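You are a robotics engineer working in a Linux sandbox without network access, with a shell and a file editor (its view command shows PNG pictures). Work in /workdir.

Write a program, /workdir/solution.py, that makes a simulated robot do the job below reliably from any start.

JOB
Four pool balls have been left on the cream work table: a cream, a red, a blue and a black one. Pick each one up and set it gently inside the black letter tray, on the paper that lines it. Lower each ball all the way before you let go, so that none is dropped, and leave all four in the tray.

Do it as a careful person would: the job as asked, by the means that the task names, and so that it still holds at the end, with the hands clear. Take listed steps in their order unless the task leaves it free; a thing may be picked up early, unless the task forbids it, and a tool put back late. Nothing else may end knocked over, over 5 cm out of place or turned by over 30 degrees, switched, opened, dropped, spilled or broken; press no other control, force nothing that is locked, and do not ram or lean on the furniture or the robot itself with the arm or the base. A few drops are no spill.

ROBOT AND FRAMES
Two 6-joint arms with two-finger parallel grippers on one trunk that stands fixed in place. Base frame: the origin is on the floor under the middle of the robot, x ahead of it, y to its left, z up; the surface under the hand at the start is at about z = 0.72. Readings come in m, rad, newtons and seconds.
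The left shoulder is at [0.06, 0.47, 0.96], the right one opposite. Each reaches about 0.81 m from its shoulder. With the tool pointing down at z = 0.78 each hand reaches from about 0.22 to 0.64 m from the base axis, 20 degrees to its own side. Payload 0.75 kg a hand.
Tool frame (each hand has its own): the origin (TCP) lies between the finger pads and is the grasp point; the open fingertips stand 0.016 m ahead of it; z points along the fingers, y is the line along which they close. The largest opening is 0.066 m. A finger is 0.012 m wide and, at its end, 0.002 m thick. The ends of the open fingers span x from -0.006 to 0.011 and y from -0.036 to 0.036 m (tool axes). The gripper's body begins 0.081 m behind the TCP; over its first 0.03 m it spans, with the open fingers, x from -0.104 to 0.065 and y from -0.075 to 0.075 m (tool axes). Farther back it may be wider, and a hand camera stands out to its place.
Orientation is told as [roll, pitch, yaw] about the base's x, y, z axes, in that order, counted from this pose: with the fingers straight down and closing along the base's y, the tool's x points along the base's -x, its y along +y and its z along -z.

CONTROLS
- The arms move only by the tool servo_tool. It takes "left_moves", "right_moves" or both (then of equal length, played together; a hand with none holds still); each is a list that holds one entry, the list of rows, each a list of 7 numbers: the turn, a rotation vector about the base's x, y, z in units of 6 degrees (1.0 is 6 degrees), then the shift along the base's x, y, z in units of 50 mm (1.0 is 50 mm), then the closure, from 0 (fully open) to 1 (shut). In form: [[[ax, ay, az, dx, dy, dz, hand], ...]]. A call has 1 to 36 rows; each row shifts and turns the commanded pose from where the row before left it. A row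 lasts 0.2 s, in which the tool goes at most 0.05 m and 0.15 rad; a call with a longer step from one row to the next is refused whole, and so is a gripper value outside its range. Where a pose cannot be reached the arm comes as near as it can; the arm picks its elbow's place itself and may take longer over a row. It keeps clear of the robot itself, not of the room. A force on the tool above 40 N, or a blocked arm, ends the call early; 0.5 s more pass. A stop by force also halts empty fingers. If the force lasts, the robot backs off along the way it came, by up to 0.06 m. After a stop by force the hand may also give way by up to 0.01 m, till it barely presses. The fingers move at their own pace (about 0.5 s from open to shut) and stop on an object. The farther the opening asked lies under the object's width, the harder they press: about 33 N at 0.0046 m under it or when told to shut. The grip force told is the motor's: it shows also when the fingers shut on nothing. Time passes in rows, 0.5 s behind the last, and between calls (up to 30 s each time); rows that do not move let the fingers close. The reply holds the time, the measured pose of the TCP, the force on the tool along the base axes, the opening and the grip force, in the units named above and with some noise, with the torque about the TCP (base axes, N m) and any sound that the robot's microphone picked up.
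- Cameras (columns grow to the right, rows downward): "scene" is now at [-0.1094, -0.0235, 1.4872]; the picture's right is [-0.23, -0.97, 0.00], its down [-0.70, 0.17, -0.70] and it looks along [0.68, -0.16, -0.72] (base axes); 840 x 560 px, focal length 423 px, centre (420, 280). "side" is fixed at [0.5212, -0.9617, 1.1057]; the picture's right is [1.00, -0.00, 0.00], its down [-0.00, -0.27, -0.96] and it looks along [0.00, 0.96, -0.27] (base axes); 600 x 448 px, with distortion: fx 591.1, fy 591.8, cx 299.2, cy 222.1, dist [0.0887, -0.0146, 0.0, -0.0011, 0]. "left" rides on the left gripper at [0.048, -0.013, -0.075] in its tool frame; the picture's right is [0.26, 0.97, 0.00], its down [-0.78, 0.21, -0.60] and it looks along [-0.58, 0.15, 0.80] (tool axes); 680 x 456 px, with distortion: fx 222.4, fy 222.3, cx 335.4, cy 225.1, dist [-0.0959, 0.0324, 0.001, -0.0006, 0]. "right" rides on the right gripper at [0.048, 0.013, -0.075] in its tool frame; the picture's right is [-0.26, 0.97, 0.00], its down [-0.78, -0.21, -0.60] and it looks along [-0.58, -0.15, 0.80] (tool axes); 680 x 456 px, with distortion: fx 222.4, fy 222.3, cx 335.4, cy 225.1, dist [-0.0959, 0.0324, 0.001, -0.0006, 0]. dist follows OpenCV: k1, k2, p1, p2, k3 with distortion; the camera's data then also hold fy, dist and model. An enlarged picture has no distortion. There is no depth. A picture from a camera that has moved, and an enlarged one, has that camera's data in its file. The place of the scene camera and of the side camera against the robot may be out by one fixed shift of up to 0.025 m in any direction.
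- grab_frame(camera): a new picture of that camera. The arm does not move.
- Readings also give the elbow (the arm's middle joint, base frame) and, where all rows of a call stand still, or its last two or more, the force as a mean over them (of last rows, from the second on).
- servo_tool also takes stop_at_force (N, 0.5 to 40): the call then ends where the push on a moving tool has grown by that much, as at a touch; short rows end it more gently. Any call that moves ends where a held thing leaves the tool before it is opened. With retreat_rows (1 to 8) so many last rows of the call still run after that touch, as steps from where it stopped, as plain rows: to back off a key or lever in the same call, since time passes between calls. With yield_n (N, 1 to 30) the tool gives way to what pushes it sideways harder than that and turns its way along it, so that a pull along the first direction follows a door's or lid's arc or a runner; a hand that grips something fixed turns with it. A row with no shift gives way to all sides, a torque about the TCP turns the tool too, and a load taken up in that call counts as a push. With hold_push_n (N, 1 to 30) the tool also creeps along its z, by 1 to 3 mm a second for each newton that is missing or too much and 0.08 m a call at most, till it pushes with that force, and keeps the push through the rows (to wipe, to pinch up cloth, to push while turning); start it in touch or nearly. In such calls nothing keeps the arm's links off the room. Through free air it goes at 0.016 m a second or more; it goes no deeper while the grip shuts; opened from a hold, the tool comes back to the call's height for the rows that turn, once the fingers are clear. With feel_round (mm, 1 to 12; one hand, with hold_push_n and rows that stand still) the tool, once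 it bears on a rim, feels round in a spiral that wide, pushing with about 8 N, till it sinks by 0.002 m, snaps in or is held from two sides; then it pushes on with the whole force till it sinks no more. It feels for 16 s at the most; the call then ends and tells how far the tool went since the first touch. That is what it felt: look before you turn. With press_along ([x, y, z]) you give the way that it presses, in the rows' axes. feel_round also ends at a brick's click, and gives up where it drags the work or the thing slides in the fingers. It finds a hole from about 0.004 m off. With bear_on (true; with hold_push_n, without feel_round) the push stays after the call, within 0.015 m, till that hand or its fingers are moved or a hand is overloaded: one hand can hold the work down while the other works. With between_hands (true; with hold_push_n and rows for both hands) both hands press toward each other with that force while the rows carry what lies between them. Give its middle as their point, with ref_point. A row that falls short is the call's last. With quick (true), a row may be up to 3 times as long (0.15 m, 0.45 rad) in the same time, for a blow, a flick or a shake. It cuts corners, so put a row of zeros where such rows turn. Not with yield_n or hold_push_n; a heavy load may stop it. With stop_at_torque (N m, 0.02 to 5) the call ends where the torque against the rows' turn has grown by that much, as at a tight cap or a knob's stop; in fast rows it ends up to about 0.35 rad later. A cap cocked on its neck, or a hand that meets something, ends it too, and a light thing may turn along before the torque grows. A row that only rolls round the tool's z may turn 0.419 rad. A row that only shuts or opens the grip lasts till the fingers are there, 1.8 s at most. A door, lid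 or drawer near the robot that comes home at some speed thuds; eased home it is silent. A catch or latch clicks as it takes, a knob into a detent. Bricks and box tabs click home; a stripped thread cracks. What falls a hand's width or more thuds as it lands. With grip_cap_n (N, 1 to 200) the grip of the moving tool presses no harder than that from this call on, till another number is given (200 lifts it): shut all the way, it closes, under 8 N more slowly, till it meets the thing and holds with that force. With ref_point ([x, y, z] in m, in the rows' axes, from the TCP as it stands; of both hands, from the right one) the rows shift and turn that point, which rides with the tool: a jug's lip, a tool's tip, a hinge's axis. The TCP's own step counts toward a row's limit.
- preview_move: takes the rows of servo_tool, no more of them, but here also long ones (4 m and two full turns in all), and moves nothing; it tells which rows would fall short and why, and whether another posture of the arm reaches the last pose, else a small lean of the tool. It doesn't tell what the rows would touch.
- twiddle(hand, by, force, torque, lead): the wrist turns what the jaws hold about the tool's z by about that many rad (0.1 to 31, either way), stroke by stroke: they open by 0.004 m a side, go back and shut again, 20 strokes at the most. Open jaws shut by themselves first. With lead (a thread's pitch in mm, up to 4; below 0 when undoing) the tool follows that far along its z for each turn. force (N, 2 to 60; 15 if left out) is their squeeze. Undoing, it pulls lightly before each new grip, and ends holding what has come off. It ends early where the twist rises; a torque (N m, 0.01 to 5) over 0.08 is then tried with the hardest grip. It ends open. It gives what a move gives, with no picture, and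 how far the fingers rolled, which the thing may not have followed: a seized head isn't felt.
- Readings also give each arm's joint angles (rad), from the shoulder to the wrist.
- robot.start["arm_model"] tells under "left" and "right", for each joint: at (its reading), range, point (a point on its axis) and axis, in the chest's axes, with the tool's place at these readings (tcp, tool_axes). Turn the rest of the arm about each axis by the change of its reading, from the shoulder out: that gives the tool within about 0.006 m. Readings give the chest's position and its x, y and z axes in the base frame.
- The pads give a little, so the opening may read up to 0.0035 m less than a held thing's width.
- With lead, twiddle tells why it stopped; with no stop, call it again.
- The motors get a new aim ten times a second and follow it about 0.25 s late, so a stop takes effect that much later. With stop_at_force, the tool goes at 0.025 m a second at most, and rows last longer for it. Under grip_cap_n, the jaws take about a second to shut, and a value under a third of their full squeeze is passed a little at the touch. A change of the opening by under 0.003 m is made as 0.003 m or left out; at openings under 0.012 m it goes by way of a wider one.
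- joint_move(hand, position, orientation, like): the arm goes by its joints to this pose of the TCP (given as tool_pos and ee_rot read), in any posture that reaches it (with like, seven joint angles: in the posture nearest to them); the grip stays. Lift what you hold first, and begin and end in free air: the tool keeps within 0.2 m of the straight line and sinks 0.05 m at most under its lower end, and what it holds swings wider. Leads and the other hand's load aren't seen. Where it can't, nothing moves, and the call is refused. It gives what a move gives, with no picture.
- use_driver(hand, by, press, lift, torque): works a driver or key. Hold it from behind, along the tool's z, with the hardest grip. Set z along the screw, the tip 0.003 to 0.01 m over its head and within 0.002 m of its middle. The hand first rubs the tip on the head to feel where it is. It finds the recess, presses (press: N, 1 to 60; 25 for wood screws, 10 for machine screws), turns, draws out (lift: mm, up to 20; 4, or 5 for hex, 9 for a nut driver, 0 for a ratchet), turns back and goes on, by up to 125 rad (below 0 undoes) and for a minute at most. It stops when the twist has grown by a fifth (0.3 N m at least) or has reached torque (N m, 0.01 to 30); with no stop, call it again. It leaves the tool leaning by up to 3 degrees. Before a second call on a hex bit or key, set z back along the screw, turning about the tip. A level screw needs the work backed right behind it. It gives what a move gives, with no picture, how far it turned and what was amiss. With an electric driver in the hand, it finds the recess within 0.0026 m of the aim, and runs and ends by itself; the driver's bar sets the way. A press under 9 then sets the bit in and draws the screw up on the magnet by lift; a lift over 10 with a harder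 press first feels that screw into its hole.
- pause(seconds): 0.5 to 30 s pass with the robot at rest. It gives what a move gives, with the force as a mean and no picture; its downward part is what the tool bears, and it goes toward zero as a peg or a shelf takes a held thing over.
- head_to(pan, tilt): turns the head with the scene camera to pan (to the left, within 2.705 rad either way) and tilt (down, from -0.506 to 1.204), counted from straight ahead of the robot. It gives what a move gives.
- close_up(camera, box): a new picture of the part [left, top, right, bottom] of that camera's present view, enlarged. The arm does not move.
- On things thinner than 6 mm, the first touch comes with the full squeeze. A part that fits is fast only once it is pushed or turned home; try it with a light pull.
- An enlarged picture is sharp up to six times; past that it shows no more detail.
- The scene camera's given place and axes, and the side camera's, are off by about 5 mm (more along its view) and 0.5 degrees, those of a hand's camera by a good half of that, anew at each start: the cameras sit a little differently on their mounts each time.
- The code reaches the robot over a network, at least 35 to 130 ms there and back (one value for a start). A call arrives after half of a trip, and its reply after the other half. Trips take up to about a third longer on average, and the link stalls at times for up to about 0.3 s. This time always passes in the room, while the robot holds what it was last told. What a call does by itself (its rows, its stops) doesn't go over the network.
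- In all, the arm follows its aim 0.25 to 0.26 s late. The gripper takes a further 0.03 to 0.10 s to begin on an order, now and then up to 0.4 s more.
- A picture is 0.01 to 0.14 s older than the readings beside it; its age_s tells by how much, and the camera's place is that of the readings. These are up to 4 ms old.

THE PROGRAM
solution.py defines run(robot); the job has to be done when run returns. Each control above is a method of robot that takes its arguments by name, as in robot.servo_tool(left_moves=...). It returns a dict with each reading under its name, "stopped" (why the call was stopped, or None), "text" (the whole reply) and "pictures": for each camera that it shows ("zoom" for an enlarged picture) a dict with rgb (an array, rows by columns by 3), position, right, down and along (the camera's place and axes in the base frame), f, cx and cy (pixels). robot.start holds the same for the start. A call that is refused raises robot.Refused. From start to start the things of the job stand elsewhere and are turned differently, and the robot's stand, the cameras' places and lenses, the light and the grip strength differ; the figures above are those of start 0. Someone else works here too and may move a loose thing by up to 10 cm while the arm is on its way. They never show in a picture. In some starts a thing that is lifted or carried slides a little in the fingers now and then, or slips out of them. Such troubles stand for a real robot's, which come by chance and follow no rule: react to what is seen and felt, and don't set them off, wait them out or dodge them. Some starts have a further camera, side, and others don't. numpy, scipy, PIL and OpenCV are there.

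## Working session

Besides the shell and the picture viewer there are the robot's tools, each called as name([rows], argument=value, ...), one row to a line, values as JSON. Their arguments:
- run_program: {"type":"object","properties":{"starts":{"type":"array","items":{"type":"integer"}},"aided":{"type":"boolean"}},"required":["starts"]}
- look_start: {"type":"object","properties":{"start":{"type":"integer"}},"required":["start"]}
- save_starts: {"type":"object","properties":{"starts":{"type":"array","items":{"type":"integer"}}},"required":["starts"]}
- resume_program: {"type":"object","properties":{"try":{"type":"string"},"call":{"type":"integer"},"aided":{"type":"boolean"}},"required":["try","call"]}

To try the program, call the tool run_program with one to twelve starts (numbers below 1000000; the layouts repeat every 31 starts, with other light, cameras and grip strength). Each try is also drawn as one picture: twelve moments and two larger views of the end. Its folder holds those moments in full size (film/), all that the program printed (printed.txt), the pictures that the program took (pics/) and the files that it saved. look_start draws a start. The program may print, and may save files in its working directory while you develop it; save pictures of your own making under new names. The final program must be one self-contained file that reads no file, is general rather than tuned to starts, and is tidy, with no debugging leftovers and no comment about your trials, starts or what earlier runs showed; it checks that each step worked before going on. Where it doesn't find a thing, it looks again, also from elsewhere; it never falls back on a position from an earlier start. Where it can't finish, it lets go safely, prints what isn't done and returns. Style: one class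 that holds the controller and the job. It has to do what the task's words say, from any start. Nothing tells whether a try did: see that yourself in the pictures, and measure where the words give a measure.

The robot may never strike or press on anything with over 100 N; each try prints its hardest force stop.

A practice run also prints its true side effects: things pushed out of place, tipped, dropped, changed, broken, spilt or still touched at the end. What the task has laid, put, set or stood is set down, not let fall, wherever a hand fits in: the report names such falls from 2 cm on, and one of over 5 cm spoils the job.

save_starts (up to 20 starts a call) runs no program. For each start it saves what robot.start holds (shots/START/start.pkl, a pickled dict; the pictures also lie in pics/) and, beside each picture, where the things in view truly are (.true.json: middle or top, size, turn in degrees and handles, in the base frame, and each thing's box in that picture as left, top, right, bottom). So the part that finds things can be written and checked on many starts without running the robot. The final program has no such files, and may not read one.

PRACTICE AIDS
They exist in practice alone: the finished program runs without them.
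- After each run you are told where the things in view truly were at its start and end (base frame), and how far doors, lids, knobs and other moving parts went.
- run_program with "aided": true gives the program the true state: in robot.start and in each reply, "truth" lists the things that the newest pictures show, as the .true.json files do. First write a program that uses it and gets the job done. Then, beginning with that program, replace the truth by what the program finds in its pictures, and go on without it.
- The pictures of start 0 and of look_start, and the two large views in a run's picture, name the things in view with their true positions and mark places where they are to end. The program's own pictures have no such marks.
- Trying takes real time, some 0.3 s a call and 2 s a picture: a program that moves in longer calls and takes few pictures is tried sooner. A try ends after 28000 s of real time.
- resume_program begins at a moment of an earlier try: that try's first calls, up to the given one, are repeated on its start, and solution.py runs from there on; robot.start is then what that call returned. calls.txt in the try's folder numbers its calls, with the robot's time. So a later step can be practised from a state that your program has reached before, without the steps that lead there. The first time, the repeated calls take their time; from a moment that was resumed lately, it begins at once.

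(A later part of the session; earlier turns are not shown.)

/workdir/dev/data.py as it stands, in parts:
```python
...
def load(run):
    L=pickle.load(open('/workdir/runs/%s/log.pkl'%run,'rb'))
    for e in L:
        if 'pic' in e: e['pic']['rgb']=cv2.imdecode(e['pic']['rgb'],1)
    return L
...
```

```bash
cd /workdir && cat dev/main.py | sed -n 421,900p
```

```text
        return [colour for colour in COLOURS if self.merits[colour] < SURE]

    def survey(self, held=None):
        """Updates the tray and the balls from the head camera; gives the names of those seen."""
        pic = self.head_picture()
        tray = self.find_tray(pic)
        if tray is not None and self.tray is None:
            self.head_shift[2] = self.head_lift(pic, tray)
            pic["position"] = pic["position"] + self.head_shift
            tray = self.find_tray(pic)
        if tray is not None:
            self.tray = tray
        if self.tray is None:
            return set()
        seen = {colour for colour in COLOURS if colour != held and self.note_ball(pic, colour)}
        return seen if tray is None else seen | {"tray"}

    def look_round(self):
        """Finds everything anew, the arms out of the way; what is missed is sought elsewhere."""
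        for hand in SIDES:
            self.park(hand)
        self.balls, self.merits, seen = {}, dict.fromkeys(COLOURS, 0.0), set()
        for pan, tilt in ((0, 0), (0.4, 0.05), (-0.4, 0.05), (0, -0.15)):
            self.turn_head(pan, HEAD_TILT + tilt)
            seen |= self.survey()
            if "tray" in seen and not self.doubtful():
                break
        self.turn_head(0, HEAD_TILT)
        if "tray" not in seen:
            raise RuntimeError("the tray is not to be seen")
        for hand, side in SIDES.items():
            for x, y, heading in ((0.28, 0.25, -0.5), (0.5, 0.2, -0.3), (0.42, 0.02, -0.9),
                                  (0.5, 0.55, 0.2)):
                if self.doubtful():
                    self.travel(hand, np.array([x, side * y, 0.97]), (side * heading, 0.25))
                    pic = self.hand_picture(hand)
                    for colour in self.doubtful():
                        self.note_ball(pic, colour)
            self.park(hand)

    def realign(self, offset):
        """Shifts all that the head camera finds so that it agrees with what a hand has found."""
        offset = offset * [1, 1, 0]
        self.head_shift += offset
        self.tray = self.tray + offset
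        self.balls = {colour: ball + offset for colour, ball in self.balls.items()}

    def others(self, colour):
        return [ball for name, ball in self.balls.items() if name != colour]

    def finished(self, colour):
        return colour in self.lowered and colour in self.balls and self.on_paper(self.balls[colour])

    # ------------------------------------------------------------------ planning

    def strain(self, hand, places, axes):
        """What a pose costs: near full stretch the joints' friction reads as a large force."""
        arm = self.arms[hand]
        wrist = places - arm["tool"] * axes[..., 2] - arm["shoulder"]
        length = np.linalg.norm(wrist, axis=-1)
        cosine = (arm["upper"] ** 2 + length ** 2 - arm["fore"] ** 2) / (2 * arm["upper"] * length)
        bend = np.arccos(np.clip(cosine, -1, 1))
        margin = np.minimum(np.arcsin(wrist[..., 2] / length) + bend - arm["lowest"], bend - 0.2)
        margin = np.where(np.hypot(wrist[..., 0], wrist[..., 1]) > 0.16, margin, -1)
        return (50 * np.maximum(0.45 - bend, 0) ** 2 + 20 * np.maximum(0.06 - margin, 0)
                + UNREACHABLE * (margin < 0) * (1 - margin))

    def clearance(self, points, balls):
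        """The least distance of each set of points from the tray's walls, the stand and balls."""
        gaps = np.hypot(self.wall_gap(points), np.maximum(points[..., 2] - RIM_Z, 0))
        gaps = np.minimum(gaps, np.maximum(points[..., 0] - STAND_X, points[..., 2] - STAND_Z))
        for ball in balls:
            gaps = np.minimum(gaps, np.linalg.norm(points - np.float32(ball), axis=-1) - RADIUS)
        return gaps.min(-1)

    @staticmethod
    def tightness(room):
        return CRAMPED * (np.maximum(ROOM - room, 0) / ROOM) ** 2

    def best_aims(self, hand, places, balls):
        """For each place the cheapest aim (heading, lean) and its cost, by reach and by room."""
        swings, leans = np.radians(self.grid([0, 27.5], [100, 27.5], [10, 2.5])).T
        aims, costs = [], []
        for place in places:
            headings = np.arctan2(*(place - self.arms[hand]["shoulder"])[1::-1]) + swings
            axes = self.tool_axes(headings, leans)
            cost = 2 * leans ** 2 + 0.5 * np.abs(swings) + self.strain(hand, place, axes)
            cheap = np.flatnonzero((cost < cost.min() + 8) & (leans < leans[cost.argmin()] + 0.2))
            axes = np.float32(axes[cheap])
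            points = np.float32(place) + self.skins[hand] @ np.swapaxes(axes, 1, 2)
            room = np.minimum(self.clearance(points, balls),
                              self.clearance(points - 0.025 * axes[:, None, :, 2], balls))
            cost = cost[cheap] + self.tightness(room)
            aims.append((headings[cheap[cost.argmin()]], leans[cheap[cost.argmin()]]))
            costs.append(cost.min())
        return np.array(aims), np.array(costs)

    def plan_grasp(self, colour):
        """The (cost, hand, aim) of the best way to take a ball."""
        ball, plans = self.balls[colour], []
        for hand, arm in self.arms.items():
            aims, costs = self.best_aims(hand, ball[None], self.others(colour))
            plans.append((costs[0] + np.linalg.norm(ball - arm["shoulder"]), hand, aims[0]))
        return min(plans, key=lambda plan: plan[0])

    def plan_spot(self, hand, colour):
        """A spot on the paper and an aim for the held ball that leave room for those to come."""
        local = self.grid([0, 0, PAPER_Z + RADIUS], [0.105, 0.075, 0], 0.015)
        spots = self.from_tray(self.tray, local).astype(float)
        placed = [ball for ball in self.others(colour) if self.in_tray(ball)]
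        hands = [hand] + [self.plan_grasp(name)[1] for name, ball in self.balls.items()
                          if name != colour and not self.in_tray(ball)]

        def crowding(points):
            gaps = cdist(spots, np.reshape(points, (-1, 3)))
            return (np.maximum(0.115 - gaps, 0) / 0.04) ** 2 + UNREACHABLE * (gaps < 0.072)

        brink = 30 * np.maximum(0.05 - (PAPER_HALF - np.abs(local[:, :2])), 0).sum(1)
        aims, far, alone, blocked = {}, {}, {}, {}
        for name in set(hands):
            aims[name], costs = self.best_aims(name, spots, self.others(colour))
            far[name] = np.linalg.norm(spots - self.arms[name]["shoulder"], axis=1)
            alone[name] = costs + brink + 5 * far[name] + crowding(placed).sum(1)
            axes = self.tool_axes(*aims[name].T)
            skins = spots[:, None] + self.skins[name] @ np.swapaxes(axes, 1, 2)
            blocked[name] = self.tightness(np.array([cdist(s, spots).min(0) for s in skins]) - RADIUS)
        together = {}
        for a in aims:
            for b in aims:
                # A hand fills its farther spot first, so only that ball can be in its way.
                share = far[a][:, None] <= far[a] if a == b else 0.5
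                together[a, b] = blocked[a] * share + (blocked[b] * share).T + crowding(spots)

        def options(k, chosen, among):
            return alone[hands[k]] + sum(together[hands[k], hands[j]][:, chosen[j]]
                                         for j in among if j != k)

        plans, order = [], range(len(hands))
        for chosen in np.random.default_rng(0).integers(len(spots), size=(200, len(hands))).tolist():
            for k in list(order) * 4:
                chosen[k] = options(k, chosen, order).argmin()
            plans.append((sum(options(k, chosen, range(k))[chosen[k]] for k in order), chosen))
        own = [i for name, i in zip(hands, min(plans)[1])
               if name == hand and alone[hand][i] < UNREACHABLE]
        if not own:
            raise RuntimeError(f"the {hand} hand reaches no free spot in the tray")
        best = max(own, key=lambda i: far[hand][i])
        return spots[best], aims[hand][best]

    # ------------------------------------------------------------------ moving

    def pose(self, hand):
        return (np.array(self.now[f"{hand}_tool_pos"]),
                Rotation.from_euler("xyz", self.now[f"{hand}_ee_rot"]).as_matrix() @ DOWN)

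    def holding(self, hand):
        return self.closure[hand] > 0.5 and self.now[f"{hand}_grip_width"] > 1.5 * RADIUS

    def turn_head(self, pan, tilt):
        if np.abs(np.subtract(self.now["head pan, tilt"], (pan, tilt))).max() > 0.02:
            self.now = self.robot.head_to(pan=pan, tilt=tilt)

    def servo(self, hand, steps):
        """Plays steps of (turn, shift) in rad and m, keeping track of the commanded pose."""
        held = self.holding(hand) and np.any(steps)
        for first in range(0, len(steps), 36):
            some = steps[first:first + 36]
            rows = [[*map(float, step / ROW_UNITS), self.closure[hand]] for step in some]
            self.now = self.robot.servo_tool(**{f"{hand}_moves": [rows]})
            position, axes = self.command[hand]
            for turn in Rotation.from_rotvec(some[:, :3]).as_matrix():
                axes = turn @ axes
            self.command[hand] = (position + some[:, 3:].sum(0), axes)
            if self.now["stopped"]:
                self.command[hand] = self.pose(hand)
                raise RuntimeError(f"the {hand} arm was stopped: {self.now['stopped']}")
            if held and not self.holding(hand):
                raise RuntimeError(f"the ball has left the {hand} hand")

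    def travel(self, hand, target, aim=None, speed=0.2):
        """Goes along an eased straight line, turning to the aim (heading, lean) if one is given."""
        measured = self.pose(hand)[0]
        start, axes = self.command[hand]
        start = measured + np.clip(start - measured, -MOST_LAG, MOST_LAG)
        self.command[hand] = (start, axes)
        radial = np.arctan2(*(start - self.arms[hand]["shoulder"])[1::-1])
        swing = (np.arctan2(-axes[0, 1], axes[1, 1]) - radial + np.pi) % (2 * np.pi) - np.pi
        first = np.array([radial + swing, np.arctan2(-axes[2, 0], -axes[2, 2])])
        turn = np.zeros(2) if aim is None else aim - first
        skew = Rotation.from_matrix(self.tool_axes(*first) @ axes.T).as_rotvec()
        count = int(np.ceil(1.5 * max(np.linalg.norm(target - start) / (speed * ROW_S),
                                      (np.linalg.norm(turn) + np.linalg.norm(skew)) / 0.12, 0.1)))
        done = np.linspace(0, 1, count + 1)[:, None]
        done = done * done * (3 - 2 * done)
        path = (Rotation.from_rotvec((done - 1) * skew)
                * Rotation.from_matrix(self.tool_axes(*(first + done * turn).T)))
        self.servo(hand, np.hstack([(path[1:] * path[:-1].inv()).as_rotvec(),
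                                    np.diff(done, axis=0) * (target - start)]))
        if np.linalg.norm(self.pose(hand)[0] - target) > 0.045:
            self.command[hand] = self.pose(hand)
            raise RuntimeError(f"the {hand} arm fell short of its aim")

    def nudge(self, hand, target, axes):
        """Adds to the command what the measured pose lacks, which takes up the joints' lag."""
        position, present = self.pose(hand)
        error = np.append(Rotation.from_matrix(axes @ present.T).as_rotvec(), target - position)
        count = int(max(np.linalg.norm(error[:3]) / 0.05, np.linalg.norm(error[3:]) / 0.008)) + 1
        self.servo(hand, np.tile(error / count, (count, 1)))

    def creep(self, hand, shift):
        """Follows a straight line in short steps, so that sticking joints cannot bend it."""
        start, axes = self.pose(hand)
        length = np.linalg.norm(shift)
        for _ in range(int(length / 0.004) + 15):
            done = (self.pose(hand)[0] - start) @ shift / length
            if done > length - 0.002:
                return
            self.nudge(hand, start + shift * min((max(done, 0) + 0.004) / length, 1), axes)
        raise RuntimeError(f"the {hand} arm does not get on")

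    def set_grip(self, hand, closure):
        self.closure[hand] = closure
        self.servo(hand, np.zeros((3, 6)))

    def rise(self, hand, height):
        """Goes straight up, carefully as long as the fingers are down among the balls."""
        low = PAPER_Z + RADIUS + 0.022 - self.pose(hand)[0][2]
        if low > 0.004:
            self.creep(hand, UP * low)
        position = self.pose(hand)[0]
        if position[2] < height - 0.02:
            self.travel(hand, np.append(position[:2], height), speed=0.08)

    def park(self, hand):
        if self.closure[hand] and not self.holding(hand):
            self.set_grip(hand, 0.0)
        target = PARK * [1, SIDES[hand], 1]
        if np.linalg.norm(self.pose(hand)[0] - target) > 0.045:
            self.rise(hand, TRAVEL_Z)
            self.travel(hand, target, np.zeros(2))

    # ------------------------------------------------------------------ the job

    def hover(self, colour):
        """Brings a hand over the ball; gives the hand and where its camera shows the ball."""
        _, hand, aim = self.plan_grasp(colour)
        for _ in range(4):
            planned, along = self.balls[colour], self.tool_axes(*aim)[:, 2]
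            self.travel(hand, planned + along * (TRAVEL_Z - planned[2]) / along[2], aim)
            seen = colour in self.survey()
            ball = self.sight(hand, colour, self.balls[colour], 0.14)
            if ball is None:
                raise RuntimeError(f"the {hand} camera does not show the {colour} ball")
            offset = (ball - self.balls[colour]) * [1, 1, 0]
            if not self.aligned and seen and np.linalg.norm(offset) < 0.06:
                self.realign(offset)
            elif not seen or np.linalg.norm(offset) > 0.03:
                seen, self.balls[colour] = False, self.balls[colour] + offset
            aims, costs = self.best_aims(hand, self.balls[colour][None], self.others(colour))
            points = self.balls[colour] + self.skins[hand] @ self.tool_axes(*aim).T
            fits = (self.strain(hand, self.balls[colour], self.tool_axes(*aim)) < 0.6
                    and self.clearance(points, self.others(colour)) > 0.6 * ROOM)
            if (np.linalg.norm(self.balls[colour] - planned) < 0.025
                    and (fits or np.allclose(aim, aims[0], atol=0.09))):
                return hand, ball, seen
            aim = aims[0]
        raise RuntimeError(f"the {colour} ball does not stay put")

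    def close_in(self, hand, colour, ball):
        """Steps along the fingers until the ball lies between the pads; gives the ball's place."""
        axes = self.pose(hand)[1]
        for standoff, slack, tries in ((0.07, [0.01, 0.01, 0.015], 2), (0.04, [0.003, 0.0015, 0.005], 6),
                                       (0.02, [0.003, 0.002, 0.005], 3), (0.0, [0.002, 0.002, 0.003], 5)):
            for left in range(tries, -1, -1):
                error = (ball - self.pose(hand)[0]) @ self.pose(hand)[1] - GRASP - UP * standoff
                if np.all(np.abs(error) < np.multiply(slack, 1 if left else 2)):
                    break
                if not left:
                    raise RuntimeError(f"the {hand} hand does not settle over the {colour} ball")
                self.nudge(hand, ball - axes @ (GRASP + UP * standoff), axes)
                before, ball = ball, self.sight(hand, colour, ball, 0.024)
                if ball is None or np.linalg.norm(ball - before) > 0.02:
                    raise RuntimeError(f"the {colour} ball is no longer where it was")
        return ball

    def held_offset(self, hand, colour):
        """Where the ball sits in the hand, in the tool frame."""
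        position, axes = self.pose(hand)
        ball = self.sight(hand, colour, position + axes @ GRASP, 0.012)
        return GRASP if ball is None else (ball - position) @ axes

    def pick(self, colour):
        """Grips the ball; gives the hand and by how much the arm misreads the ball's height."""
        hand, first, seen = self.hover(colour)
        ball = self.close_in(hand, colour, first)
        if seen and np.linalg.norm((ball - first)[:2]) < 0.025:
            self.realign(ball - self.balls[colour])
            self.aligned = True
        self.set_grip(hand, 1.0)
        if not self.holding(hand) or abs(self.held_offset(hand, colour)[0]) > 0.007:
            self.let_go(hand)
            raise RuntimeError(f"the {colour} ball is not squarely in the fingers")
        self.lowered.pop(colour, None)
        return hand, ball[2] - self.balls[colour][2]

    def touch_down(self, hand, colour, spot):
        """Lowers the held ball till the arm stalls; gives by how much it is short of the spot."""
        axes = self.command[hand][1]
        rest = spot - axes @ self.held_offset(hand, colour)
        self.travel(hand, rest + UP * 0.045, speed=0.06)
        self.nudge(hand, rest + UP * 0.028, axes)
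        heights, forces = [], []
        for _ in range(50):
            heights.append(self.pose(hand)[0][2] - rest[2])
            forces.append(self.now[f"{hand}_ft_force"][2])
            stalled = np.sum(np.array(heights) < heights[-1] + 0.0012)
            moving = [f for f, drop in zip(forces[1:], -np.diff(heights)) if drop > 0.001]
            felt = len(moving) > 1 and np.mean(forces[-2:]) > np.median(moving[-5:]) + 2.5
            if stalled >= (3 if felt else 9):
                return heights[-1]
            if heights[-1] < -0.025:
                break
            self.servo(hand, np.array([[0, 0, 0, 0, 0, -0.002]]))
        raise RuntimeError("the ball found no support")

    def let_go(self, hand):
        """Eases the arm's push, then opens in two stages, so that the pads do not flick the ball."""
        self.servo(hand, np.array([[0, 0, 0, 0, 0, 0.004]]))
        self.set_grip(hand, 0.08)
        self.set_grip(hand, 0.0)

    def check_spot(self, colour, spot, local):
        """Makes sure that the spot is still at that place in the tray, and still free."""
        self.survey(held=colour)
        drift = np.abs(self.into_tray(self.tray, spot)) - np.abs(local)
        if np.abs(drift).max() > 0.015:
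            raise RuntimeError("the tray has moved")
        if any(np.linalg.norm(ball - spot) < 0.066 for ball in self.others(colour)):
            raise RuntimeError("the spot is no longer free")

    def place(self, hand, colour, sag):
        """Carries the ball to a free spot on the paper and sets it down there."""
        self.rise(hand, CARRY_Z)
        self.survey(held=colour)
        spot, aim = self.plan_spot(hand, colour)
        local = self.into_tray(self.tray, spot)
        self.travel(hand, np.append(spot[:2], CARRY_Z), aim, speed=0.1)
        self.check_spot(colour, spot, local)
        if self.touch_down(hand, colour, spot + UP * sag) > 0.018:
            raise RuntimeError("the hand met something above the paper")
        self.check_spot(colour, spot, local)
        self.let_go(hand)
        self.lowered[colour] = spot

    def put_back(self, hand, colour, sag):
        """Sets the ball down where it was taken from."""
        spot = self.balls[colour]
        self.rise(hand, CARRY_Z)
        aims, _ = self.best_aims(hand, spot[None], self.others(colour))
        self.travel(hand, np.append(spot[:2], CARRY_Z), aims[0], speed=0.1)
        self.touch_down(hand, colour, spot + UP * sag)
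        self.let_go(hand)

    def attempt(self, step, *details):
        """Runs a step and tells whether it worked."""
        try:
            step(*details)
        except (RuntimeError, self.robot.Refused) as trouble:
            print(f"A step failed: {trouble}.")
            return False
        return True

    def move_ball(self, colour):
        """Takes one ball to the tray; failing that, back to where it lay."""
        hand, sag = self.pick(colour)
        for step in [self.place] * 4 + [self.put_back] * 3:
            if self.holding(hand):
                self.attempt(step, hand, colour, sag)
        if colour not in self.lowered:
            raise RuntimeError(f"the {colour} ball was not set down in the tray")

    def next_ball(self):
        """The unfinished ball that is easiest to take, or None."""
        choices = []
        for colour, ball in self.balls.items():
            if not self.finished(colour) and self.failures[colour] < 5:
                cost = self.plan_grasp(colour)[0]
                if cost < (CRAMPED if self.in_tray(ball) else UNREACHABLE):
                    choices.append((cost + 3 * self.failures[colour], colour))
        return min(choices)[1] if choices else None

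    def work(self):
        for _ in range(24):
            if not any(self.attempt(self.look_round) for _ in range(4)):
                break
            colour = self.next_ball()
            if colour is None or any(self.holding(hand) for hand in SIDES):
                break
            self.failures[colour] += not self.attempt(self.move_ball, colour)
        left = [colour for colour in COLOURS if not self.finished(colour)]
        print(f"Not set down on the paper: {', '.join(left)}." if left
              else "All four balls lie on the paper.")


def run(robot):
    BallsIntoTray(robot).work()
```

```bash
cd /workdir && ls; ls tries 2>/dev/null | head -50; cat dev/wrap.py; cat dev/mk.sh; cat /tmp/g.py
```

```text
__pycache__
dev
pics
runs
shots
solution.py
start0


import pickle,sys
def fmt(x):
    if isinstance(x,(np.ndarray,tuple,list)): return '['+' '.join(fmt(y) for y in x)+']'
    if isinstance(x,(float,np.floating)): return '%.1f'%x if abs(x)>=2 else '%.2f'%x
    return str(x)
class Dev(BallsIntoTray):
    LOG=[]; FLOG=[]; phase=''
    def note(self,*a): print('%.0f'%self.now['time_s'],*map(fmt,a))
    def keep(self,pic,**k):
        p={a:b for a,b in pic.items() if a not in('like','edge','value','paper','open','rgb')}
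        p['rgb']=cv2.imencode('.png',pic['rgb'])[1]; p['mask']=cv2.imencode('.png',(pic['open']*255).astype(np.uint8))[1]
        self.LOG.append(dict(pic=p,t=self.now['time_s'],**k))
    def hand_picture(self,hand,hide_fingers=True):
        self.last=super().hand_picture(hand,hide_fingers); return self.last
    def head_picture(self):
        self.last=super().head_picture(); return self.last
    def find_ball(self,pic,colour,centres):
        b,m=super().find_ball(pic,colour,centres); self.q=m; self.qs[colour]=(m,); return b,m
    qs={}
    def sight(self,hand,colour,expected,spread):
        b=super().sight(hand,colour,expected,spread); p,R=self.pose(hand)
        self.keep(self.last,kind='sight',hand=hand,colour=colour,expected=expected,spread=spread,ball=b,pose=(p,R),width=self.now[hand+'_grip_width'])
        if b is None: self.note('  sight',colour,'NONE')
        else: self.note('  sight',colour,(b-p)@R*1000,'at',b*1000,self.q,'lag',(self.command[hand][0]-p)*1000)
        return b
    def survey(self,held=None):
        s=super().survey(held)
        self.keep(self.last,kind='survey',held=held,seen=s,tray=self.tray,balls=dict(self.balls))
        if self.tray is not None: self.note('survey',self.tray*[1000,1000,57.3],float(self.tray_scores(self.last,self.tray[None],0.006)[0]),'' if 'tray' in s else 'NOTRAY',*[(c,self.balls[c][:2]*1000,*self.qs[c]) if c in s else c+'?' for c in COLOURS if c!=held])
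        return s
    def realign(self,o): self.note('  realign',o*1000); super().realign(o)
    def pick(self,c):
        co,h,a=self.plan_grasp(c); self.note('PICK',c,h,np.degrees(a),co)
        return super().pick(c)
    def plan_spot(self,hand,colour):
        s,a=super().plan_spot(hand,colour)
        self.note('SPOT',colour,s*1000,np.degrees(a),'room',1000*self.clearance(s+self.skins[hand]@self.tool_axes(*a).T,self.others(colour))); return s,a
    def servo(self,hand,steps):
        try: super().servo(hand,steps)
        finally:
            self.trace.append((self.pose(hand)[0]*1000,self.now[hand+'_ft_force'][2],self.now[hand+'_grip_width']*1000))
            F=np.array(self.now[hand+'_ft_force']); q=self.now[hand+'_joint angles']
            self.FLOG.append((self.now['time_s'],hand,F,q,self.pose(hand),self.command[hand],self.now[hand+'_grip_width'],sys._getframe(1).f_code.co_name,sys._getframe(2).f_code.co_name))
            extra=[l for l in self.now['text'].split('\n') if not l.startswith(('time_s','left_','right_','chest','head','left joints','right joints'))]
            extra=[l for l in extra if not l.startswith('stops so far')]
            if extra: self.note('  TEXT',extra)
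    trace=[]
    def touch_down(self,hand,colour,spot):
        self.trace=[]
        try: return super().touch_down(hand,colour,spot)
        finally: self.note('  down',' '.join('%.1f/%.1f'%(p[2]-spot[2]*1000,f) for p,f,w in self.trace),'xy',self.trace[-1][0][:2] if self.trace else '')
    def creep(self,hand,shift):
        self.trace=[]; p0,R=self.pose(hand)
        try: super().creep(hand,shift)
        finally: self.note('  creep',' '.join('%.0f,%.0f,%.0f'%((p-p0*1000)@R[:,0],(p-p0*1000)@R[:,1],p[2]-p0[2]*1000) for p,f,w in self.trace))
    def set_grip(self,hand,c):
        super().set_grip(hand,c)
        if c>0.5: self.note('  grip',self.now[hand+'_grip_width']*1000,self.now[hand+'_gripper_force'])
    def attempt(self,step,*d):
        def inner(*d):
            try: step(*d)
            except Exception as e: self.note('FAILED',step.__name__,e); raise
        return super().attempt(inner,*d)
def run(robot):
    job=Dev(robot)
    try: job.work()
    finally: pickle.dump(job.LOG,open('log.pkl','wb')); pickle.dump(job.FLOG,open('flog.pkl','wb'))
#!/bin/bash
cd /workdir
if [ "$1" = final ]; then cp dev/main.py solution.py; else
python3 - <<'P'
m=open('/workdir/dev/main.py').read(); w=open('/workdir/dev/wrap.py').read()
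w=w.replace("def note(self,*a): print('%.0f'%self.now['time_s'],*map(fmt,a))","def note(self,*a): print('%.0f'%self.now['time_s'],*map(fmt,a),file=OUT,flush=True)")
open('/workdir/solution.py','w').write(m+"\nOUT=open('notes.txt','w')\n"+w)
P
fi
python3 -m py_compile solution.py
import pickle,numpy as np,sys
for a in sys.argv[1:]:
    run,t0,t1=a.split(':'); print(a)
    for t,h,F,q,pose,cmd,w,f1,f2 in pickle.load(open('/workdir/runs/%s/flog.pkl'%run,'rb')):
        if float(t0)<=t<=float(t1):
            sh=np.array([.06,.47 if h=='left' else -.47]); r=pose[0][:2]-sh; d=np.linalg.norm(r); r/=d; lag=cmd[0]-pose[0]
            print(np.round(pose[0][:2]*1000,1),"w %.1f"%(w*1000),"%.0f %-10s d %.1f z %.1f lag r %.1f z %.1f  Fr %.1f Fz %.1f |%.0f| q2 %.3f q4 %.3f q6 %.3f"%(t,f2 if f1=='nudge' else f1,d*1000,pose[0][2]*1000,lag[:2]@r*1000,lag[2]*1000,F[:2]@r,F[2],np.linalg.norm(F),q[1],q[3],q[5]))
```

```bash
cd /workdir && ls runs | tail -30; ls runs/007_start46; grep -n "" runs/007_start46/notes.txt | sed -n 1,75p | cut -c1-260
```

```text
003_start5
003_start6
003_start9
004_start1
005_start1
005_start3
006_start0
006_start14
006_start15
006_start17
006_start18
006_start2
006_start3
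006_start4
006_start5
006_start6
006_start7
006_start8
007_start10
007_start11
007_start12
007_start13
007_start16
007_start19
007_start31
007_start34
007_start35
007_start36
007_start46
007_start9
calls.txt
film
film.png
flog.pkl
log.pkl
notes.txt
pics
printed.txt
solution.py
1:8 survey [549.0 -45.0 177.3] 0.82  [cream [456.6 144.3] 0.87] [red [704.7 163.6] 0.58] [blue [388.5 -246.4] 0.85] [black [493.9 -435.4] 0.61]
2:8 PICK black right [4.6 0.00] 0.48
3:12 survey [549.0 -45.0 177.3] 0.82  [cream [456.7 144.5] 0.86] [red [704.8 163.4] 0.60] [blue [388.4 -246.5] 0.86] [black [493.7 -435.5] 0.62]
4:12   sight black [4.4 25.3 122.4] at [480.8 -409.8 750.3] 0.86 lag [5.4 0.90 -2.3]
5:12   realign [-12.9 25.7 0.00]
6:15 survey [536.1 -19.3 177.3] 0.82  [cream [443.6 170.1] 0.92] [red [691.7 189.2] 0.58] [blue [375.8 -221.0] 0.89] [black [480.7 -409.7] 0.63]
7:15   sight black [-0.81 -2.6 114.9] at [477.3 -411.9 748.7] 0.86 lag [2.3 1.00 6.4]
8:15   realign [-3.4 -2.2 0.00]
9:18   sight black [6.7 -6.2 81.8] at [476.8 -415.6 748.4] 0.87 lag [0.21 -1.97 -6.3]
10:20   sight black [1.38 -4.0 37.7] at [477.4 -419.8 749.1] 0.85 lag [-0.22 -1.87 -5.8]
11:20   sight black [0.39 0.06 36.4] at [477.8 -420.2 749.7] 0.84 lag [0.10 -1.44 -3.7]
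12:22   sight black [1.22 -0.83 21.6] at [477.9 -421.3 749.6] 0.84 lag [-0.16 -1.17 -6.3]
13:23   sight black [-0.11 -2.8 -1.88] at [477.8 -423.7 749.8] 0.48 lag [1.48 -1.41 -5.7]
14:24   sight black [0.54 -0.60 -3.0] at [478.4 -423.6 750.1] 0.44 lag [1.43 -2.0 -4.0]
15:24   realign [1.14 -11.7 1.51]
16:26   grip 53.8 19.6
17:26   sight black [0.70 -2.2 -3.4] at [478.6 -425.5 749.6] 0.38 lag [1.33 -1.71 -3.2]
18:36   creep 0,-0,0 2,-0,0 3,-1,0 3,-0,1 2,0,3 2,0,6 1,0,9 0,0,12 -0,0,16 -0,0,21 -1,0,26 1,0,29
19:38 survey [533.9 -33.2 177.3] 0.81  [cream [441.3 156.1] 0.83] [red [689.3 175.2] 0.58] [blue [373.2 -234.9] 0.85]
20:38 SPOT black [546.0 -93.8 753.6] [87.7 22.5] room 22.2
21:46 survey [533.9 -33.2 177.3] 0.82  [cream [441.2 156.1] 0.86] [red [689.4 175.3] 0.59] [blue [373.1 -234.8] 0.86]
22:46   sight black [1.14 -0.55 -3.7] at [543.9 -99.5 852.6] 0.57 lag [2.6 3.2 5.4]
23:62   down 42.3/4.8 25.2/4.2 21.6/3.5 19.2/3.4 16.9/3.8 16.0/3.9 13.2/4.2 11.1/3.8 9.0/3.8 6.9/4.1 3.4/3.8 3.6/3.4 1.7/5.1 1.6/5.6 1.5/7.8 xy [543.9 -91.1]
24:62 survey [533.9 -33.2 177.3] 0.81  [cream [441.2 156.1] 0.90] [red [689.3 175.3] 0.57] [blue [373.4 -234.9] 0.87]
25:76   creep 0,-0,-0 1,1,-0 0,2,0 1,1,-0 0,0,0 1,1,-0 1,1,3 -3,-0,7 -6,-2,12 -7,-1,16 -6,2,17 -8,1,21
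26:83 survey [533.9 -33.2 177.3] 0.79  [cream [441.3 156.1] 0.90] [red [689.5 175.2] 0.58] [blue [373.5 -234.7] 0.86] [black [536.5 -78.0] 0.89]
27:83 PICK blue right [36.9 7.5] 0.49
28:87 survey [533.9 -33.2 177.3] 0.78  [cream [441.5 156.2] 0.92] [red [689.4 175.1] 0.58] [blue [373.4 -234.8] 0.81] [black [536.5 -78.0] 0.92]
29:87   sight blue [-6.6 1.69 132.1] at [372.8 -230.9 748.5] 0.80 lag [4.5 3.3 -8.6]
30:90   sight blue [3.1 -5.0 69.2] at [374.7 -236.6 749.3] 0.79 lag [4.1 3.8 -10.0]
31:92   sight blue [5.3 -5.1 39.6] at [376.1 -239.2 750.0] 0.78 lag [2.7 0.14 -11.9]
32:93   sight blue [2.9 -0.68 38.7] at [377.0 -238.6 749.8] 0.69 lag [0.99 -2.1 -11.7]
33:94   sight blue [-0.41 -1.02 17.6] at [376.7 -241.1 751.5] 0.65 lag [2.7 0.26 -11.7]
34:96   sight blue [-2.4 -1.96 -2.4] at [377.6 -243.0 752.0] 0.61 lag [5.6 2.5 -10.5]
35:97   sight blue [2.3 0.38 -1.59] at [377.5 -242.5 751.9] 0.69 lag [4.3 1.50 -10.0]
36:97   realign [4.1 -7.8 3.3]
37:99   grip 55.0 19.7
38:99   sight blue [2.4 -1.19 -1.59] at [378.8 -244.0 751.9] 0.67 lag [3.8 1.70 -10.1]
39:107   creep 1,-0,0 1,-0,0 1,-0,0 1,-1,1 -1,0,6 -4,0,11 -0,1,14 -0,1,17 -4,-0,22 -3,-1,24
40:109 survey [538.0 -41.0 177.3] 0.78  [cream [445.4 148.5] 0.87] [red [693.6 167.7] 0.57] [black [540.4 -85.7] 0.89]
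41:109 SPOT blue [445.2 -96.6 753.6] [94.1 2.5] room 23.1
42:115 survey [538.0 -41.0 177.3] 0.82  [cream [445.3 148.4] 0.89] [red [693.8 167.6] 0.58] black?
43:115   sight blue [0.80 -0.01 -0.20] at [442.9 -100.5 858.6] 0.39 lag [2.4 3.1 -3.4]
44:133   down 52.8/4.6 27.9/2.9 26.3/3.9 24.4/3.6 21.4/3.0 20.2/4.7 17.6/4.2 15.8/3.8 14.3/5.5 12.5/4.0 10.0/3.7 8.4/4.2 6.3/4.0 4.4/3.8 2.2/3.5 -1.1/3.8 -1.6/5.7 -1.6/9.4 xy [443.7 -95.1]
45:133 survey [538.0 -41.0 177.3] 0.83  [cream [444.9 148.2] 0.94] [red [693.4 167.5] 0.59] black?
46:147   creep 1,1,-0 2,3,-0 2,1,1 1,1,2 -1,-1,2 -0,-0,3 -1,-1,8 1,3,9 -0,3,13 -2,-1,16 -4,-3,24
47:154 survey [547.0 -43.0 177.2] 0.77  [cream [445.4 148.5] 0.86] [red [693.6 167.5] 0.59] [blue [444.9 -92.1] 0.69] [black [563.2 -84.7] 0.66]
48:154 PICK cream left [-79.8 5.0] 0.91
49:159 survey [547.0 -43.0 177.2] 0.77  [cream [444.4 147.8] 0.97] red? [blue [444.8 -92.1] 0.69] [black [563.1 -84.7] 0.65]
50:159   sight cream [-6.6 11.1 124.4] at [452.7 145.6 749.9] 0.84 lag [1.47 -2.9 -3.5]
51:162   sight cream [-2.4 -1.70 72.6] at [450.3 143.7 746.4] 0.74 lag [2.3 -4.4 -3.3]
52:164   sight cream [5.1 -5.6 40.0] at [448.3 143.1 749.8] 0.60 lag [-1.33 -1.19 -8.0]
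53:165   sight cream [1.70 -1.57 37.1] at [447.5 142.7 749.5] 0.66 lag [-2.0 -0.30 -5.9]
54:166   sight cream [-0.41 0.65 38.2] at [448.0 142.3 747.2] 0.66 lag [-1.60 -1.01 -2.7]
55:168   sight cream [-1.37 1.66 21.2] at [447.1 142.1 748.7] 0.58 lag [1.18 -2.9 -6.3]
56:169   sight cream [-0.62 -0.29 -1.97] at [445.3 142.5 747.9] 0.59 lag [3.0 -4.9 -4.3]
57:169   realign [0.86 -5.3 -0.68]
58:171   grip 54.4 19.9
59:171   sight cream [-1.77 2.2 -0.85] at [449.5 140.4 746.8] 0.52 lag [1.45 -3.5 -4.3]
60:183   creep -0,0,0 0,-0,0 1,-2,0 2,-3,0 0,-1,1 1,-1,1 0,-0,3 -0,1,7 -2,1,12 -1,-1,15 -1,-2,18 -2,-1,22 -3,-1,26 -4,-1,31
61:185 survey [547.9 -48.3 177.2] 0.76  red? [blue [445.6 -97.3] 0.69] [black [563.9 -90.0] 0.66]
62:185 SPOT cream [519.4 -16.9 753.6] [-56.7 30.0] room 20.7
63:189 survey [547.9 -48.3 177.2] 0.72  red? [blue [445.8 -97.3] 0.69] [black [563.8 -90.1] 0.72]
64:189   sight cream [-2.4 1.32 -1.80] at [520.0 -12.7 854.0] 0.42 lag [1.16 -4.4 3.7]
65:207   down 44.6/3.1 24.3/5.0 21.1/3.3 20.2/4.1 17.7/4.2 17.0/4.3 14.6/4.4 10.7/5.0 8.5/4.8 7.0/4.8 6.3/4.5 4.9/4.7 1.8/5.4 -0.0/4.7 -2.6/4.8 -3.3/5.8 -3.3/6.8 -3.2/8.5 xy [516.1 -17.9]
66:207 survey [547.9 -48.3 177.2] 0.62  red? [blue [440.7 -96.5] 0.67] [black [568.2 -88.7] 0.74]
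67:223   creep 1,-0,-0 2,-1,-1 2,-0,-1 2,-0,-1 2,0,-0 0,-2,1 -2,1,3 -4,1,7 -6,-1,12 -4,-2,12 -6,1,15 -9,0,18 -16,1,27
68:230 survey [547.9 -48.3 177.2] 0.65  [cream [523.1 -16.4] 0.85] [red [694.6 162.4] 0.58] [blue [437.9 -97.1] 0.64] [black [567.6 -88.4] 0.74]
69:230 PICK red left [-25.9 47.5] 2.4
70:235 survey [547.9 -48.3 177.2] 0.65  [cream [523.0 -16.5] 0.82] [red [694.9 162.5] 0.59] [blue [437.7 -97.0] 0.63] [black [567.5 -88.4] 0.74]
71:235   sight red [5.9 -9.3 178.4] at [680.4 157.0 753.9] 0.67 lag [3.7 -2.6 -9.5]
72:239   sight red [2.9 -4.4 70.2] at [679.0 152.4 751.6] 0.72 lag [3.2 -1.91 -9.0]
73:241   sight red [-0.59 -0.36 38.7] at [678.6 152.4 751.4] 0.62 lag [4.0 -2.8 -7.4]
74:242   sight red [1.74 -0.37 18.9] at [677.8 151.8 751.1] 0.43 lag [4.1 -2.3 -7.7]
75:243   sight red [0.10 -0.75 -1.29] at [678.1 151.5 750.6] 0.50 lag [3.8 -2.8 -6.3]
```

```bash
cd /workdir && python3 /tmp/g.py 007_start46:112:150 | cut -c1-160; awk '{print}' runs/007_start46/calls.txt | sed -n 1,5p | cut -c1-200
```

```text
007_start46:112:150
[442.8 -99.7] w 55.0 115 travel     d 532.6 z 858.4 lag r 3.9 z -3.4  Fr -25.2 Fz -1.7 |25| q2 0.730 q4 1.133 q6 1.276
[444.9 -97.6] w 55.0 118 travel     d 535.6 z 809.7 lag r 1.4 z -8.0  Fr 5.2 Fz 4.6 |7| q2 0.799 q4 1.175 q6 1.154
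[445.5 -95.3] w 55.0 119 touch_down d 537.6 z 784.8 lag r 0.9 z -8.1  Fr 3.7 Fz 2.9 |5| q2 0.840 q4 1.185 q6 1.094
[445.3 -95.3] w 55.0 120 touch_down d 537.5 z 783.2 lag r 1.0 z -8.5  Fr 5.8 Fz 3.9 |7| q2 0.841 q4 1.189 q6 1.087
[444.8 -95.2] w 55.0 121 touch_down d 537.2 z 781.3 lag r 1.3 z -8.6  Fr 4.9 Fz 3.6 |6| q2 0.843 q4 1.190 q6 1.084
[444.4 -95.2] w 55.0 122 touch_down d 536.9 z 778.3 lag r 1.6 z -7.6  Fr 3.5 Fz 3.0 |5| q2 0.848 q4 1.190 q6 1.079
[444.7 -94.8] w 55.0 122 touch_down d 537.4 z 777.1 lag r 1.1 z -8.4  Fr 5.0 Fz 4.7 |7| q2 0.850 q4 1.194 q6 1.070
[444.3 -94.9] w 55.0 123 touch_down d 537.0 z 774.5 lag r 1.4 z -7.8  Fr 2.5 Fz 4.2 |5| q2 0.853 q4 1.196 q6 1.066
[444.5 -94.8] w 55.0 124 touch_down d 537.2 z 772.7 lag r 1.2 z -8.0  Fr 3.2 Fz 3.8 |5| q2 0.857 q4 1.196 q6 1.061
[444.3 -94.8] w 55.0 125 touch_down d 537.1 z 771.2 lag r 1.4 z -8.5  Fr 3.5 Fz 5.5 |7| q2 0.860 q4 1.196 q6 1.058
[444.4 -94.9] w 55.0 126 touch_down d 537.1 z 769.4 lag r 1.4 z -8.7  Fr 5.4 Fz 4.0 |7| q2 0.862 q4 1.197 q6 1.054
[444.1 -94.8] w 55.0 127 touch_down d 536.9 z 766.9 lag r 1.5 z -8.2  Fr 2.1 Fz 3.7 |4| q2 0.867 q4 1.197 q6 1.051
[444.3 -94.9] w 55.0 128 touch_down d 537.0 z 765.3 lag r 1.4 z -8.6  Fr 4.2 Fz 4.2 |6| q2 0.871 q4 1.197 q6 1.045
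[444.1 -95.1] w 55.0 128 touch_down d 536.7 z 763.2 lag r 1.7 z -8.5  Fr 3.8 Fz 4.0 |6| q2 0.874 q4 1.199 q6 1.042
[444.2 -94.9] w 55.0 129 touch_down d 536.9 z 761.3 lag r 1.5 z -8.6  Fr 4.4 Fz 3.8 |6| q2 0.876 q4 1.199 q6 1.038
[443.7 -95.1] w 55.0 130 touch_down d 536.4 z 759.1 lag r 2.0 z -8.4  Fr 3.5 Fz 3.5 |5| q2 0.881 q4 1.199 q6 1.035
[443.6 -95.7] w 55.0 131 touch_down d 536.0 z 755.8 lag r 2.5 z -7.1  Fr -1.3 Fz 3.8 |4| q2 0.887 q4 1.201 q6 1.031
[443.8 -95.5] w 55.0 132 touch_down d 536.2 z 755.3 lag r 2.2 z -8.6  Fr -5.0 Fz 5.7 |8| q2 0.887 q4 1.201 q6 1.028
[443.7 -95.1] w 55.0 133 touch_down d 536.4 z 755.3 lag r 2.0 z -10.6  Fr -10.5 Fz 9.4 |14| q2 0.888 q4 1.201 q6 1.028
[443.9 -94.2] w 55.0 134 let_go     d 537.2 z 755.4 lag r 1.2 z -6.7  Fr -11.6 Fz 4.8 |13| q2 0.888 q4 1.201 q6 1.025
[443.8 -94.3] w 61.0 136 set_grip   d 537.1 z 755.1 lag r 1.4 z -6.4  Fr -5.0 Fz 2.5 |6| q2 0.888 q4 1.201 q6 1.025
[443.7 -94.4] w 65.9 138 set_grip   d 536.9 z 754.9 lag r 1.5 z -6.2  Fr -8.3 Fz 3.0 |9| q2 0.888 q4 1.201 q6 1.025
[442.8 -95.2] w 66.0 138 creep      d 535.7 z 754.8 lag r 2.7 z -2.1  Fr -4.0 Fz 0.8 |4| q2 0.888 q4 1.199 q6 1.031
[441.2 -96.7] w 66.0 139 creep      d 533.5 z 754.7 lag r 6.1 z 2.1  Fr -8.9 Fz -0.1 |9| q2 0.888 q4 1.199 q6 1.040
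[442.5 -96.2] w 66.0 140 creep      d 534.8 z 756.0 lag r 8.2 z 5.0  Fr -8.7 Fz -1.0 |9| q2 0.888 q4 1.197 q6 1.042
[443.2 -95.2] w 66.0 141 creep      d 536.0 z 756.6 lag r 9.2 z 8.4  Fr -9.9 Fz -3.7 |11| q2 0.888 q4 1.194 q6 1.038
[444.7 -93.9] w 66.0 142 creep      d 538.0 z 756.7 lag r 8.1 z 12.3  Fr 21.2 Fz -7.4 |22| q2 0.888 q4 1.196 q6 1.028
[444.1 -94.3] w 66.0 143 creep      d 537.3 z 758.3 lag r 7.7 z 14.7  Fr 22.2 Fz -8.7 |24| q2 0.881 q4 1.201 q6 1.028
[444.4 -93.9] w 66.0 144 creep      d 537.8 z 762.9 lag r 6.9 z 14.1  Fr 18.9 Fz -7.9 |21| q2 0.873 q4 1.203 q6 1.033
[441.2 -96.4] w 66.0 144 creep      d 533.8 z 763.8 lag r 10.1 z 17.2  Fr 3.1 Fz -8.4 |9| q2 0.871 q4 1.203 q6 1.056
[441.1 -94.8] w 66.0 145 creep      d 534.8 z 767.5 lag r 12.2 z 17.5  Fr -4.1 Fz -8.5 |9| q2 0.864 q4 1.201 q6 1.058
[444.5 -92.9] w 66.0 146 creep      d 538.6 z 771.0 lag r 10.6 z 18.0  Fr 3.0 Fz -8.5 |9| q2 0.864 q4 1.190 q6 1.059
[446.5 -91.4] w 66.0 147 creep      d 541.0 z 778.8 lag r 6.5 z 14.2  Fr 24.5 Fz -6.9 |25| q2 0.848 q4 1.190 q6 1.059
[440.6 -94.8] w 66.0 149 travel     d 534.4 z 852.5 lag r 6.6 z 17.5  Fr -3.1 Fz -9.3 |10| q2 0.757 q4 1.101 q6 1.299
1 3.6 s servo_tool
2 6.9 s servo_tool
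3 8.1 s head_to
4 8.2 s close_up
5 12.3 s servo_tool
```

```bash
cd /workdir && awk '$2>=128 && $2<=156' runs/007_start46/calls.txt; ls runs/007_start46/pics | head -80; cat runs/007_start46/printed.txt; ls runs/007_start46/film
```

```text
120 128.3 s servo_tool
121 129.2 s servo_tool
122 130.0 s servo_tool
123 130.9 s servo_tool
124 131.7 s servo_tool
125 132.7 s servo_tool
126 132.8 s close_up
127 134.3 s servo_tool
128 136.0 s servo_tool
129 137.6 s servo_tool
130 138.4 s servo_tool
131 139.3 s servo_tool
132 140.1 s servo_tool
133 141.0 s servo_tool
134 141.8 s servo_tool
135 142.6 s servo_tool
136 143.5 s servo_tool
137 144.3 s servo_tool
138 145.2 s servo_tool
139 146.0 s servo_tool
140 146.8 s servo_tool
141 149.3 s servo_tool
142 154.1 s servo_tool
143 154.2 s close_up
000_left.json
000_left.png
000_right.json
000_right.png
000_scene.json
000_scene.png
000_side.json
000_side.png
005_zoom.json
005_zoom.png
008_zoom.json
008_zoom.png
009_right.json
009_right.png
011_zoom.json
011_zoom.png
012_right.json
012_right.png
015_right.json
015_right.png
017_right.json
017_right.png
019_right.json
019_right.png
021_right.json
021_right.png
024_right.json
024_right.png
026_right.json
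026_right.png
028_right.json
028_right.png
044_zoom.json
044_zoom.png
047_zoom.json
047_zoom.png
048_right.json
048_right.png
067_zoom.json
067_zoom.png
088_zoom.json
088_zoom.png
091_zoom.json
091_zoom.png
092_right.json
092_right.png
094_right.json
094_right.png
096_right.json
096_right.png
099_right.json
099_right.png
101_right.json
101_right.png
103_right.json
103_right.png
105_right.json
105_right.png
108_right.json
108_right.png
122_zoom.json
122_zoom.png
124_zoom.json
124_zoom.png
125_right.json
125_right.png
147_zoom.json
147_zoom.png
167_zoom.json
167_zoom.png
169_zoom.json
169_zoom.png
170_left.json
170_left.png
173_left.json
173_left.png
175_left.json
175_left.png
177_left.json
177_left.png
All four balls lie on the paper.
00_0s.png
01_18s.png
02_46s.png
03_62s.png
04_78s.png
05_103s.png
06_122s.png
07_154s.png
08_180s.png
09_211s.png
10_266s.png
11_305s.png
```

```bash
cd /workdir && cat > /tmp/mkres.py <<'P'
import pickle,numpy as np,sys
from scipy.spatial.transform import Rotation
run,t0,t1=sys.argv[1],float(sys.argv[2]),float(sys.argv[3])
L=pickle.load(open('/workdir/runs/%s/flog.pkl'%run,'rb'))
rows=[]
for a,b in zip(L,L[1:]):
    if t0<b[0]<=t1:
        d=b[5][0]-a[5][0]; r=Rotation.from_matrix(b[5][1]@a[5][1].T).as_rotvec()
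        rows.append((b[1],b[7],b[8],list(map(float,r)),list(map(float,d))))
print(rows)
P
python3 /tmp/mkres.py 007_start46 133 150 > /tmp/rows.txt; cat > solution.py <<P
import numpy as np
ROWS=$(cat /tmp/rows.txt)
U=np.array([np.radians(6)]*3+[0.05]*3)
def run(robot):
    c=1.0; k=0
    box=[300,150,640,380]
    robot.close_up(camera="scene",box=box); robot.grab_frame(camera="right")
    for h,f1,f2,r,d in ROWS:
        n=1
        if f1=='set_grip': c=0.08 if c==1.0 else 0.0; n=3
        if f1=='travel': n=10
        e=np.array(r+d)
        if f1=='nudge': n=int(max(np.linalg.norm(e[:3])/0.05,np.linalg.norm(e[3:])/0.008))+1
        o=robot.servo_tool(**{h+'_moves':[[[*map(float,e/n/U),c]]*n]})
        print(f1,o['time_s'],o[h+'_tool_pos'],o[h+'_ee_rot'],o[h+'_grip_width'],o[h+'_ft_force'])
        robot.close_up(camera="scene",box=box); robot.grab_frame(camera="right")
P
python3 -m py_compile solution.py; cat /tmp/rows.txt | cut -c1-400
```

```text
[('right', 'let_go', 'place', [0.0, 0.0, 0.0], [0.0, 0.0, 0.0040000000000000036]), ('right', 'set_grip', 'set_grip', [0.0, 0.0, 0.0], [0.0, 0.0, 0.0]), ('right', 'set_grip', 'set_grip', [0.0, 0.0, 0.0], [0.0, 0.0, 0.0]), ('right', 'nudge', 'creep', [0.0, 0.0, 0.0], [0.0, 0.0, 0.0040000000000000036]), ('right', 'nudge', 'creep', [0.004340497951528942, -0.004701827456483422, -0.0002299190485271028],
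```

resume_program(try="007_start46", call=126)

```text
start 46: the program ran to its end; ended at 153 s after 47 calls; force stops 0; side effects: none; picture: runs/008_start46/film.png
truly, at the start (base frame, m): cue ball middle [0.446, 0.141, 0.749], turned 102.0 degrees; letter tray middle [0.536, -0.045, 0.752], turned 87.0 degrees; pool ball middle [0.687, 0.16, 0.749], turned 44.0 degrees; pool ball middle [0.38, -0.236, 0.749], turned 91.0 degrees; pool ball middle [0.482, -0.419, 0.749], turned 155.0 degrees; loose sheet middle [0.536, -0.045, 0.724], its own corners [[0.67, -0.16, 0.724], [0.681, 0.055, 0.724], [0.402, 0.07, 0.724], [0.391, -0.146, 0.724]], 100% lying open
truly, at the end (base frame, m): cue ball middle [0.446, 0.141, 0.749], turned 102.0 degrees; letter tray middle [0.536, -0.045, 0.752], turned 87.0 degrees; pool ball middle [0.687, 0.16, 0.749], turned 44.0 degrees; pool ball middle [0.445, -0.092, 0.753], turned 147.0 degrees; pool ball middle [0.562, -0.084, 0.753], turned -129.0 degrees; loose sheet middle [0.548, -0.046, 0.733], its own corners [[0.663, -0.172, 0.724], [0.695, 0.042, 0.724], [0.428, 0.075, 0.724], [0.422, -0.141, 0.724]], 96% lying open
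truly, parts that move: binder back cover turns from 97 (shut) to 0 (open) degrees: 0 at the start, 0 to 0 on the way, 0 at the end; binder ring half turns from 0 (shut) to 20 (open) degrees: -0 at the start, -0 to -0 on the way, -0 at the end; binder ring half turns from 0 (shut) to 20 (open) degrees: -0 at the start, -0 to -0 on the way, -0 at the end; binder ring half turns from 0 (shut) to 20 (open) degrees: -0 at the start, -0 to -0 on the way, -0 at the end; ring lever turns from 0 (shut) to 40 (open) degrees: -0 at the start, -0 to -0 on the way, -0 at the end
let_go 134.0 [0.4437, -0.0943, 0.7553] [0.002, -0.049, 1.641] 0.055 [-6.9, -6.1, 4.6]
set_grip 135.9 [0.4436, -0.0943, 0.7552] [0.002, -0.049, 1.641] 0.061 [-6.1, -5.5, 3.2]
set_grip 137.9 [0.4436, -0.0944, 0.755] [0.002, -0.048, 1.641] 0.0659 [-5.2, -5.2, 2.7]
nudge 139.0 [0.4427, -0.0951, 0.7548] [0.007, -0.044, 1.641] 0.066 [-4.2, -2.4, 1.0]
nudge 140.1 [0.4414, -0.0967, 0.755] [0.014, -0.039, 1.64] 0.066 [-6.5, -5.7, -0.9]
nudge 141.3 [0.4433, -0.0956, 0.7563] [0.007, -0.04, 1.641] 0.066 [4.4, 4.0, -2.1]
nudge 142.4 [0.4442, -0.0946, 0.7565] [0.003, -0.046, 1.641] 0.066 [3.6, 4.2, -3.7]
nudge 143.5 [0.4443, -0.0944, 0.7568] [0.002, -0.046, 1.641] 0.066 [3.2, 2.6, -7.0]
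nudge 144.6 [0.4445, -0.0943, 0.7588] [0.0, -0.047, 1.64] 0.066 [17.5, 14.7, -8.8]
nudge 145.7 [0.4443, -0.0941, 0.7624] [0.0, -0.047, 1.64] 0.066 [14.7, 14.5, -8.5]
nudge 146.8 [0.4428, -0.0944, 0.7661] [0.008, -0.049, 1.639] 0.066 [11.8, 11.8, -8.6]
nudge 148.0 [0.443, -0.0943, 0.7691] [0.007, -0.049, 1.639] 0.066 [9.1, 8.6, -6.9]
nudge 149.1 [0.4436, -0.0941, 0.771] [0.003, -0.05, 1.639] 0.066 [0.9, 1.0, -8.2]
nudge 150.2 [0.4457, -0.0927, 0.7775] [-0.007, -0.057, 1.641] 0.066 [13.0, 12.7, -7.4]
travel 153.1 [0.4409, -0.0949, 0.8512] [0.058, -0.047, 1.632] 0.066 [-2.2, -1.3, -10.0]
```

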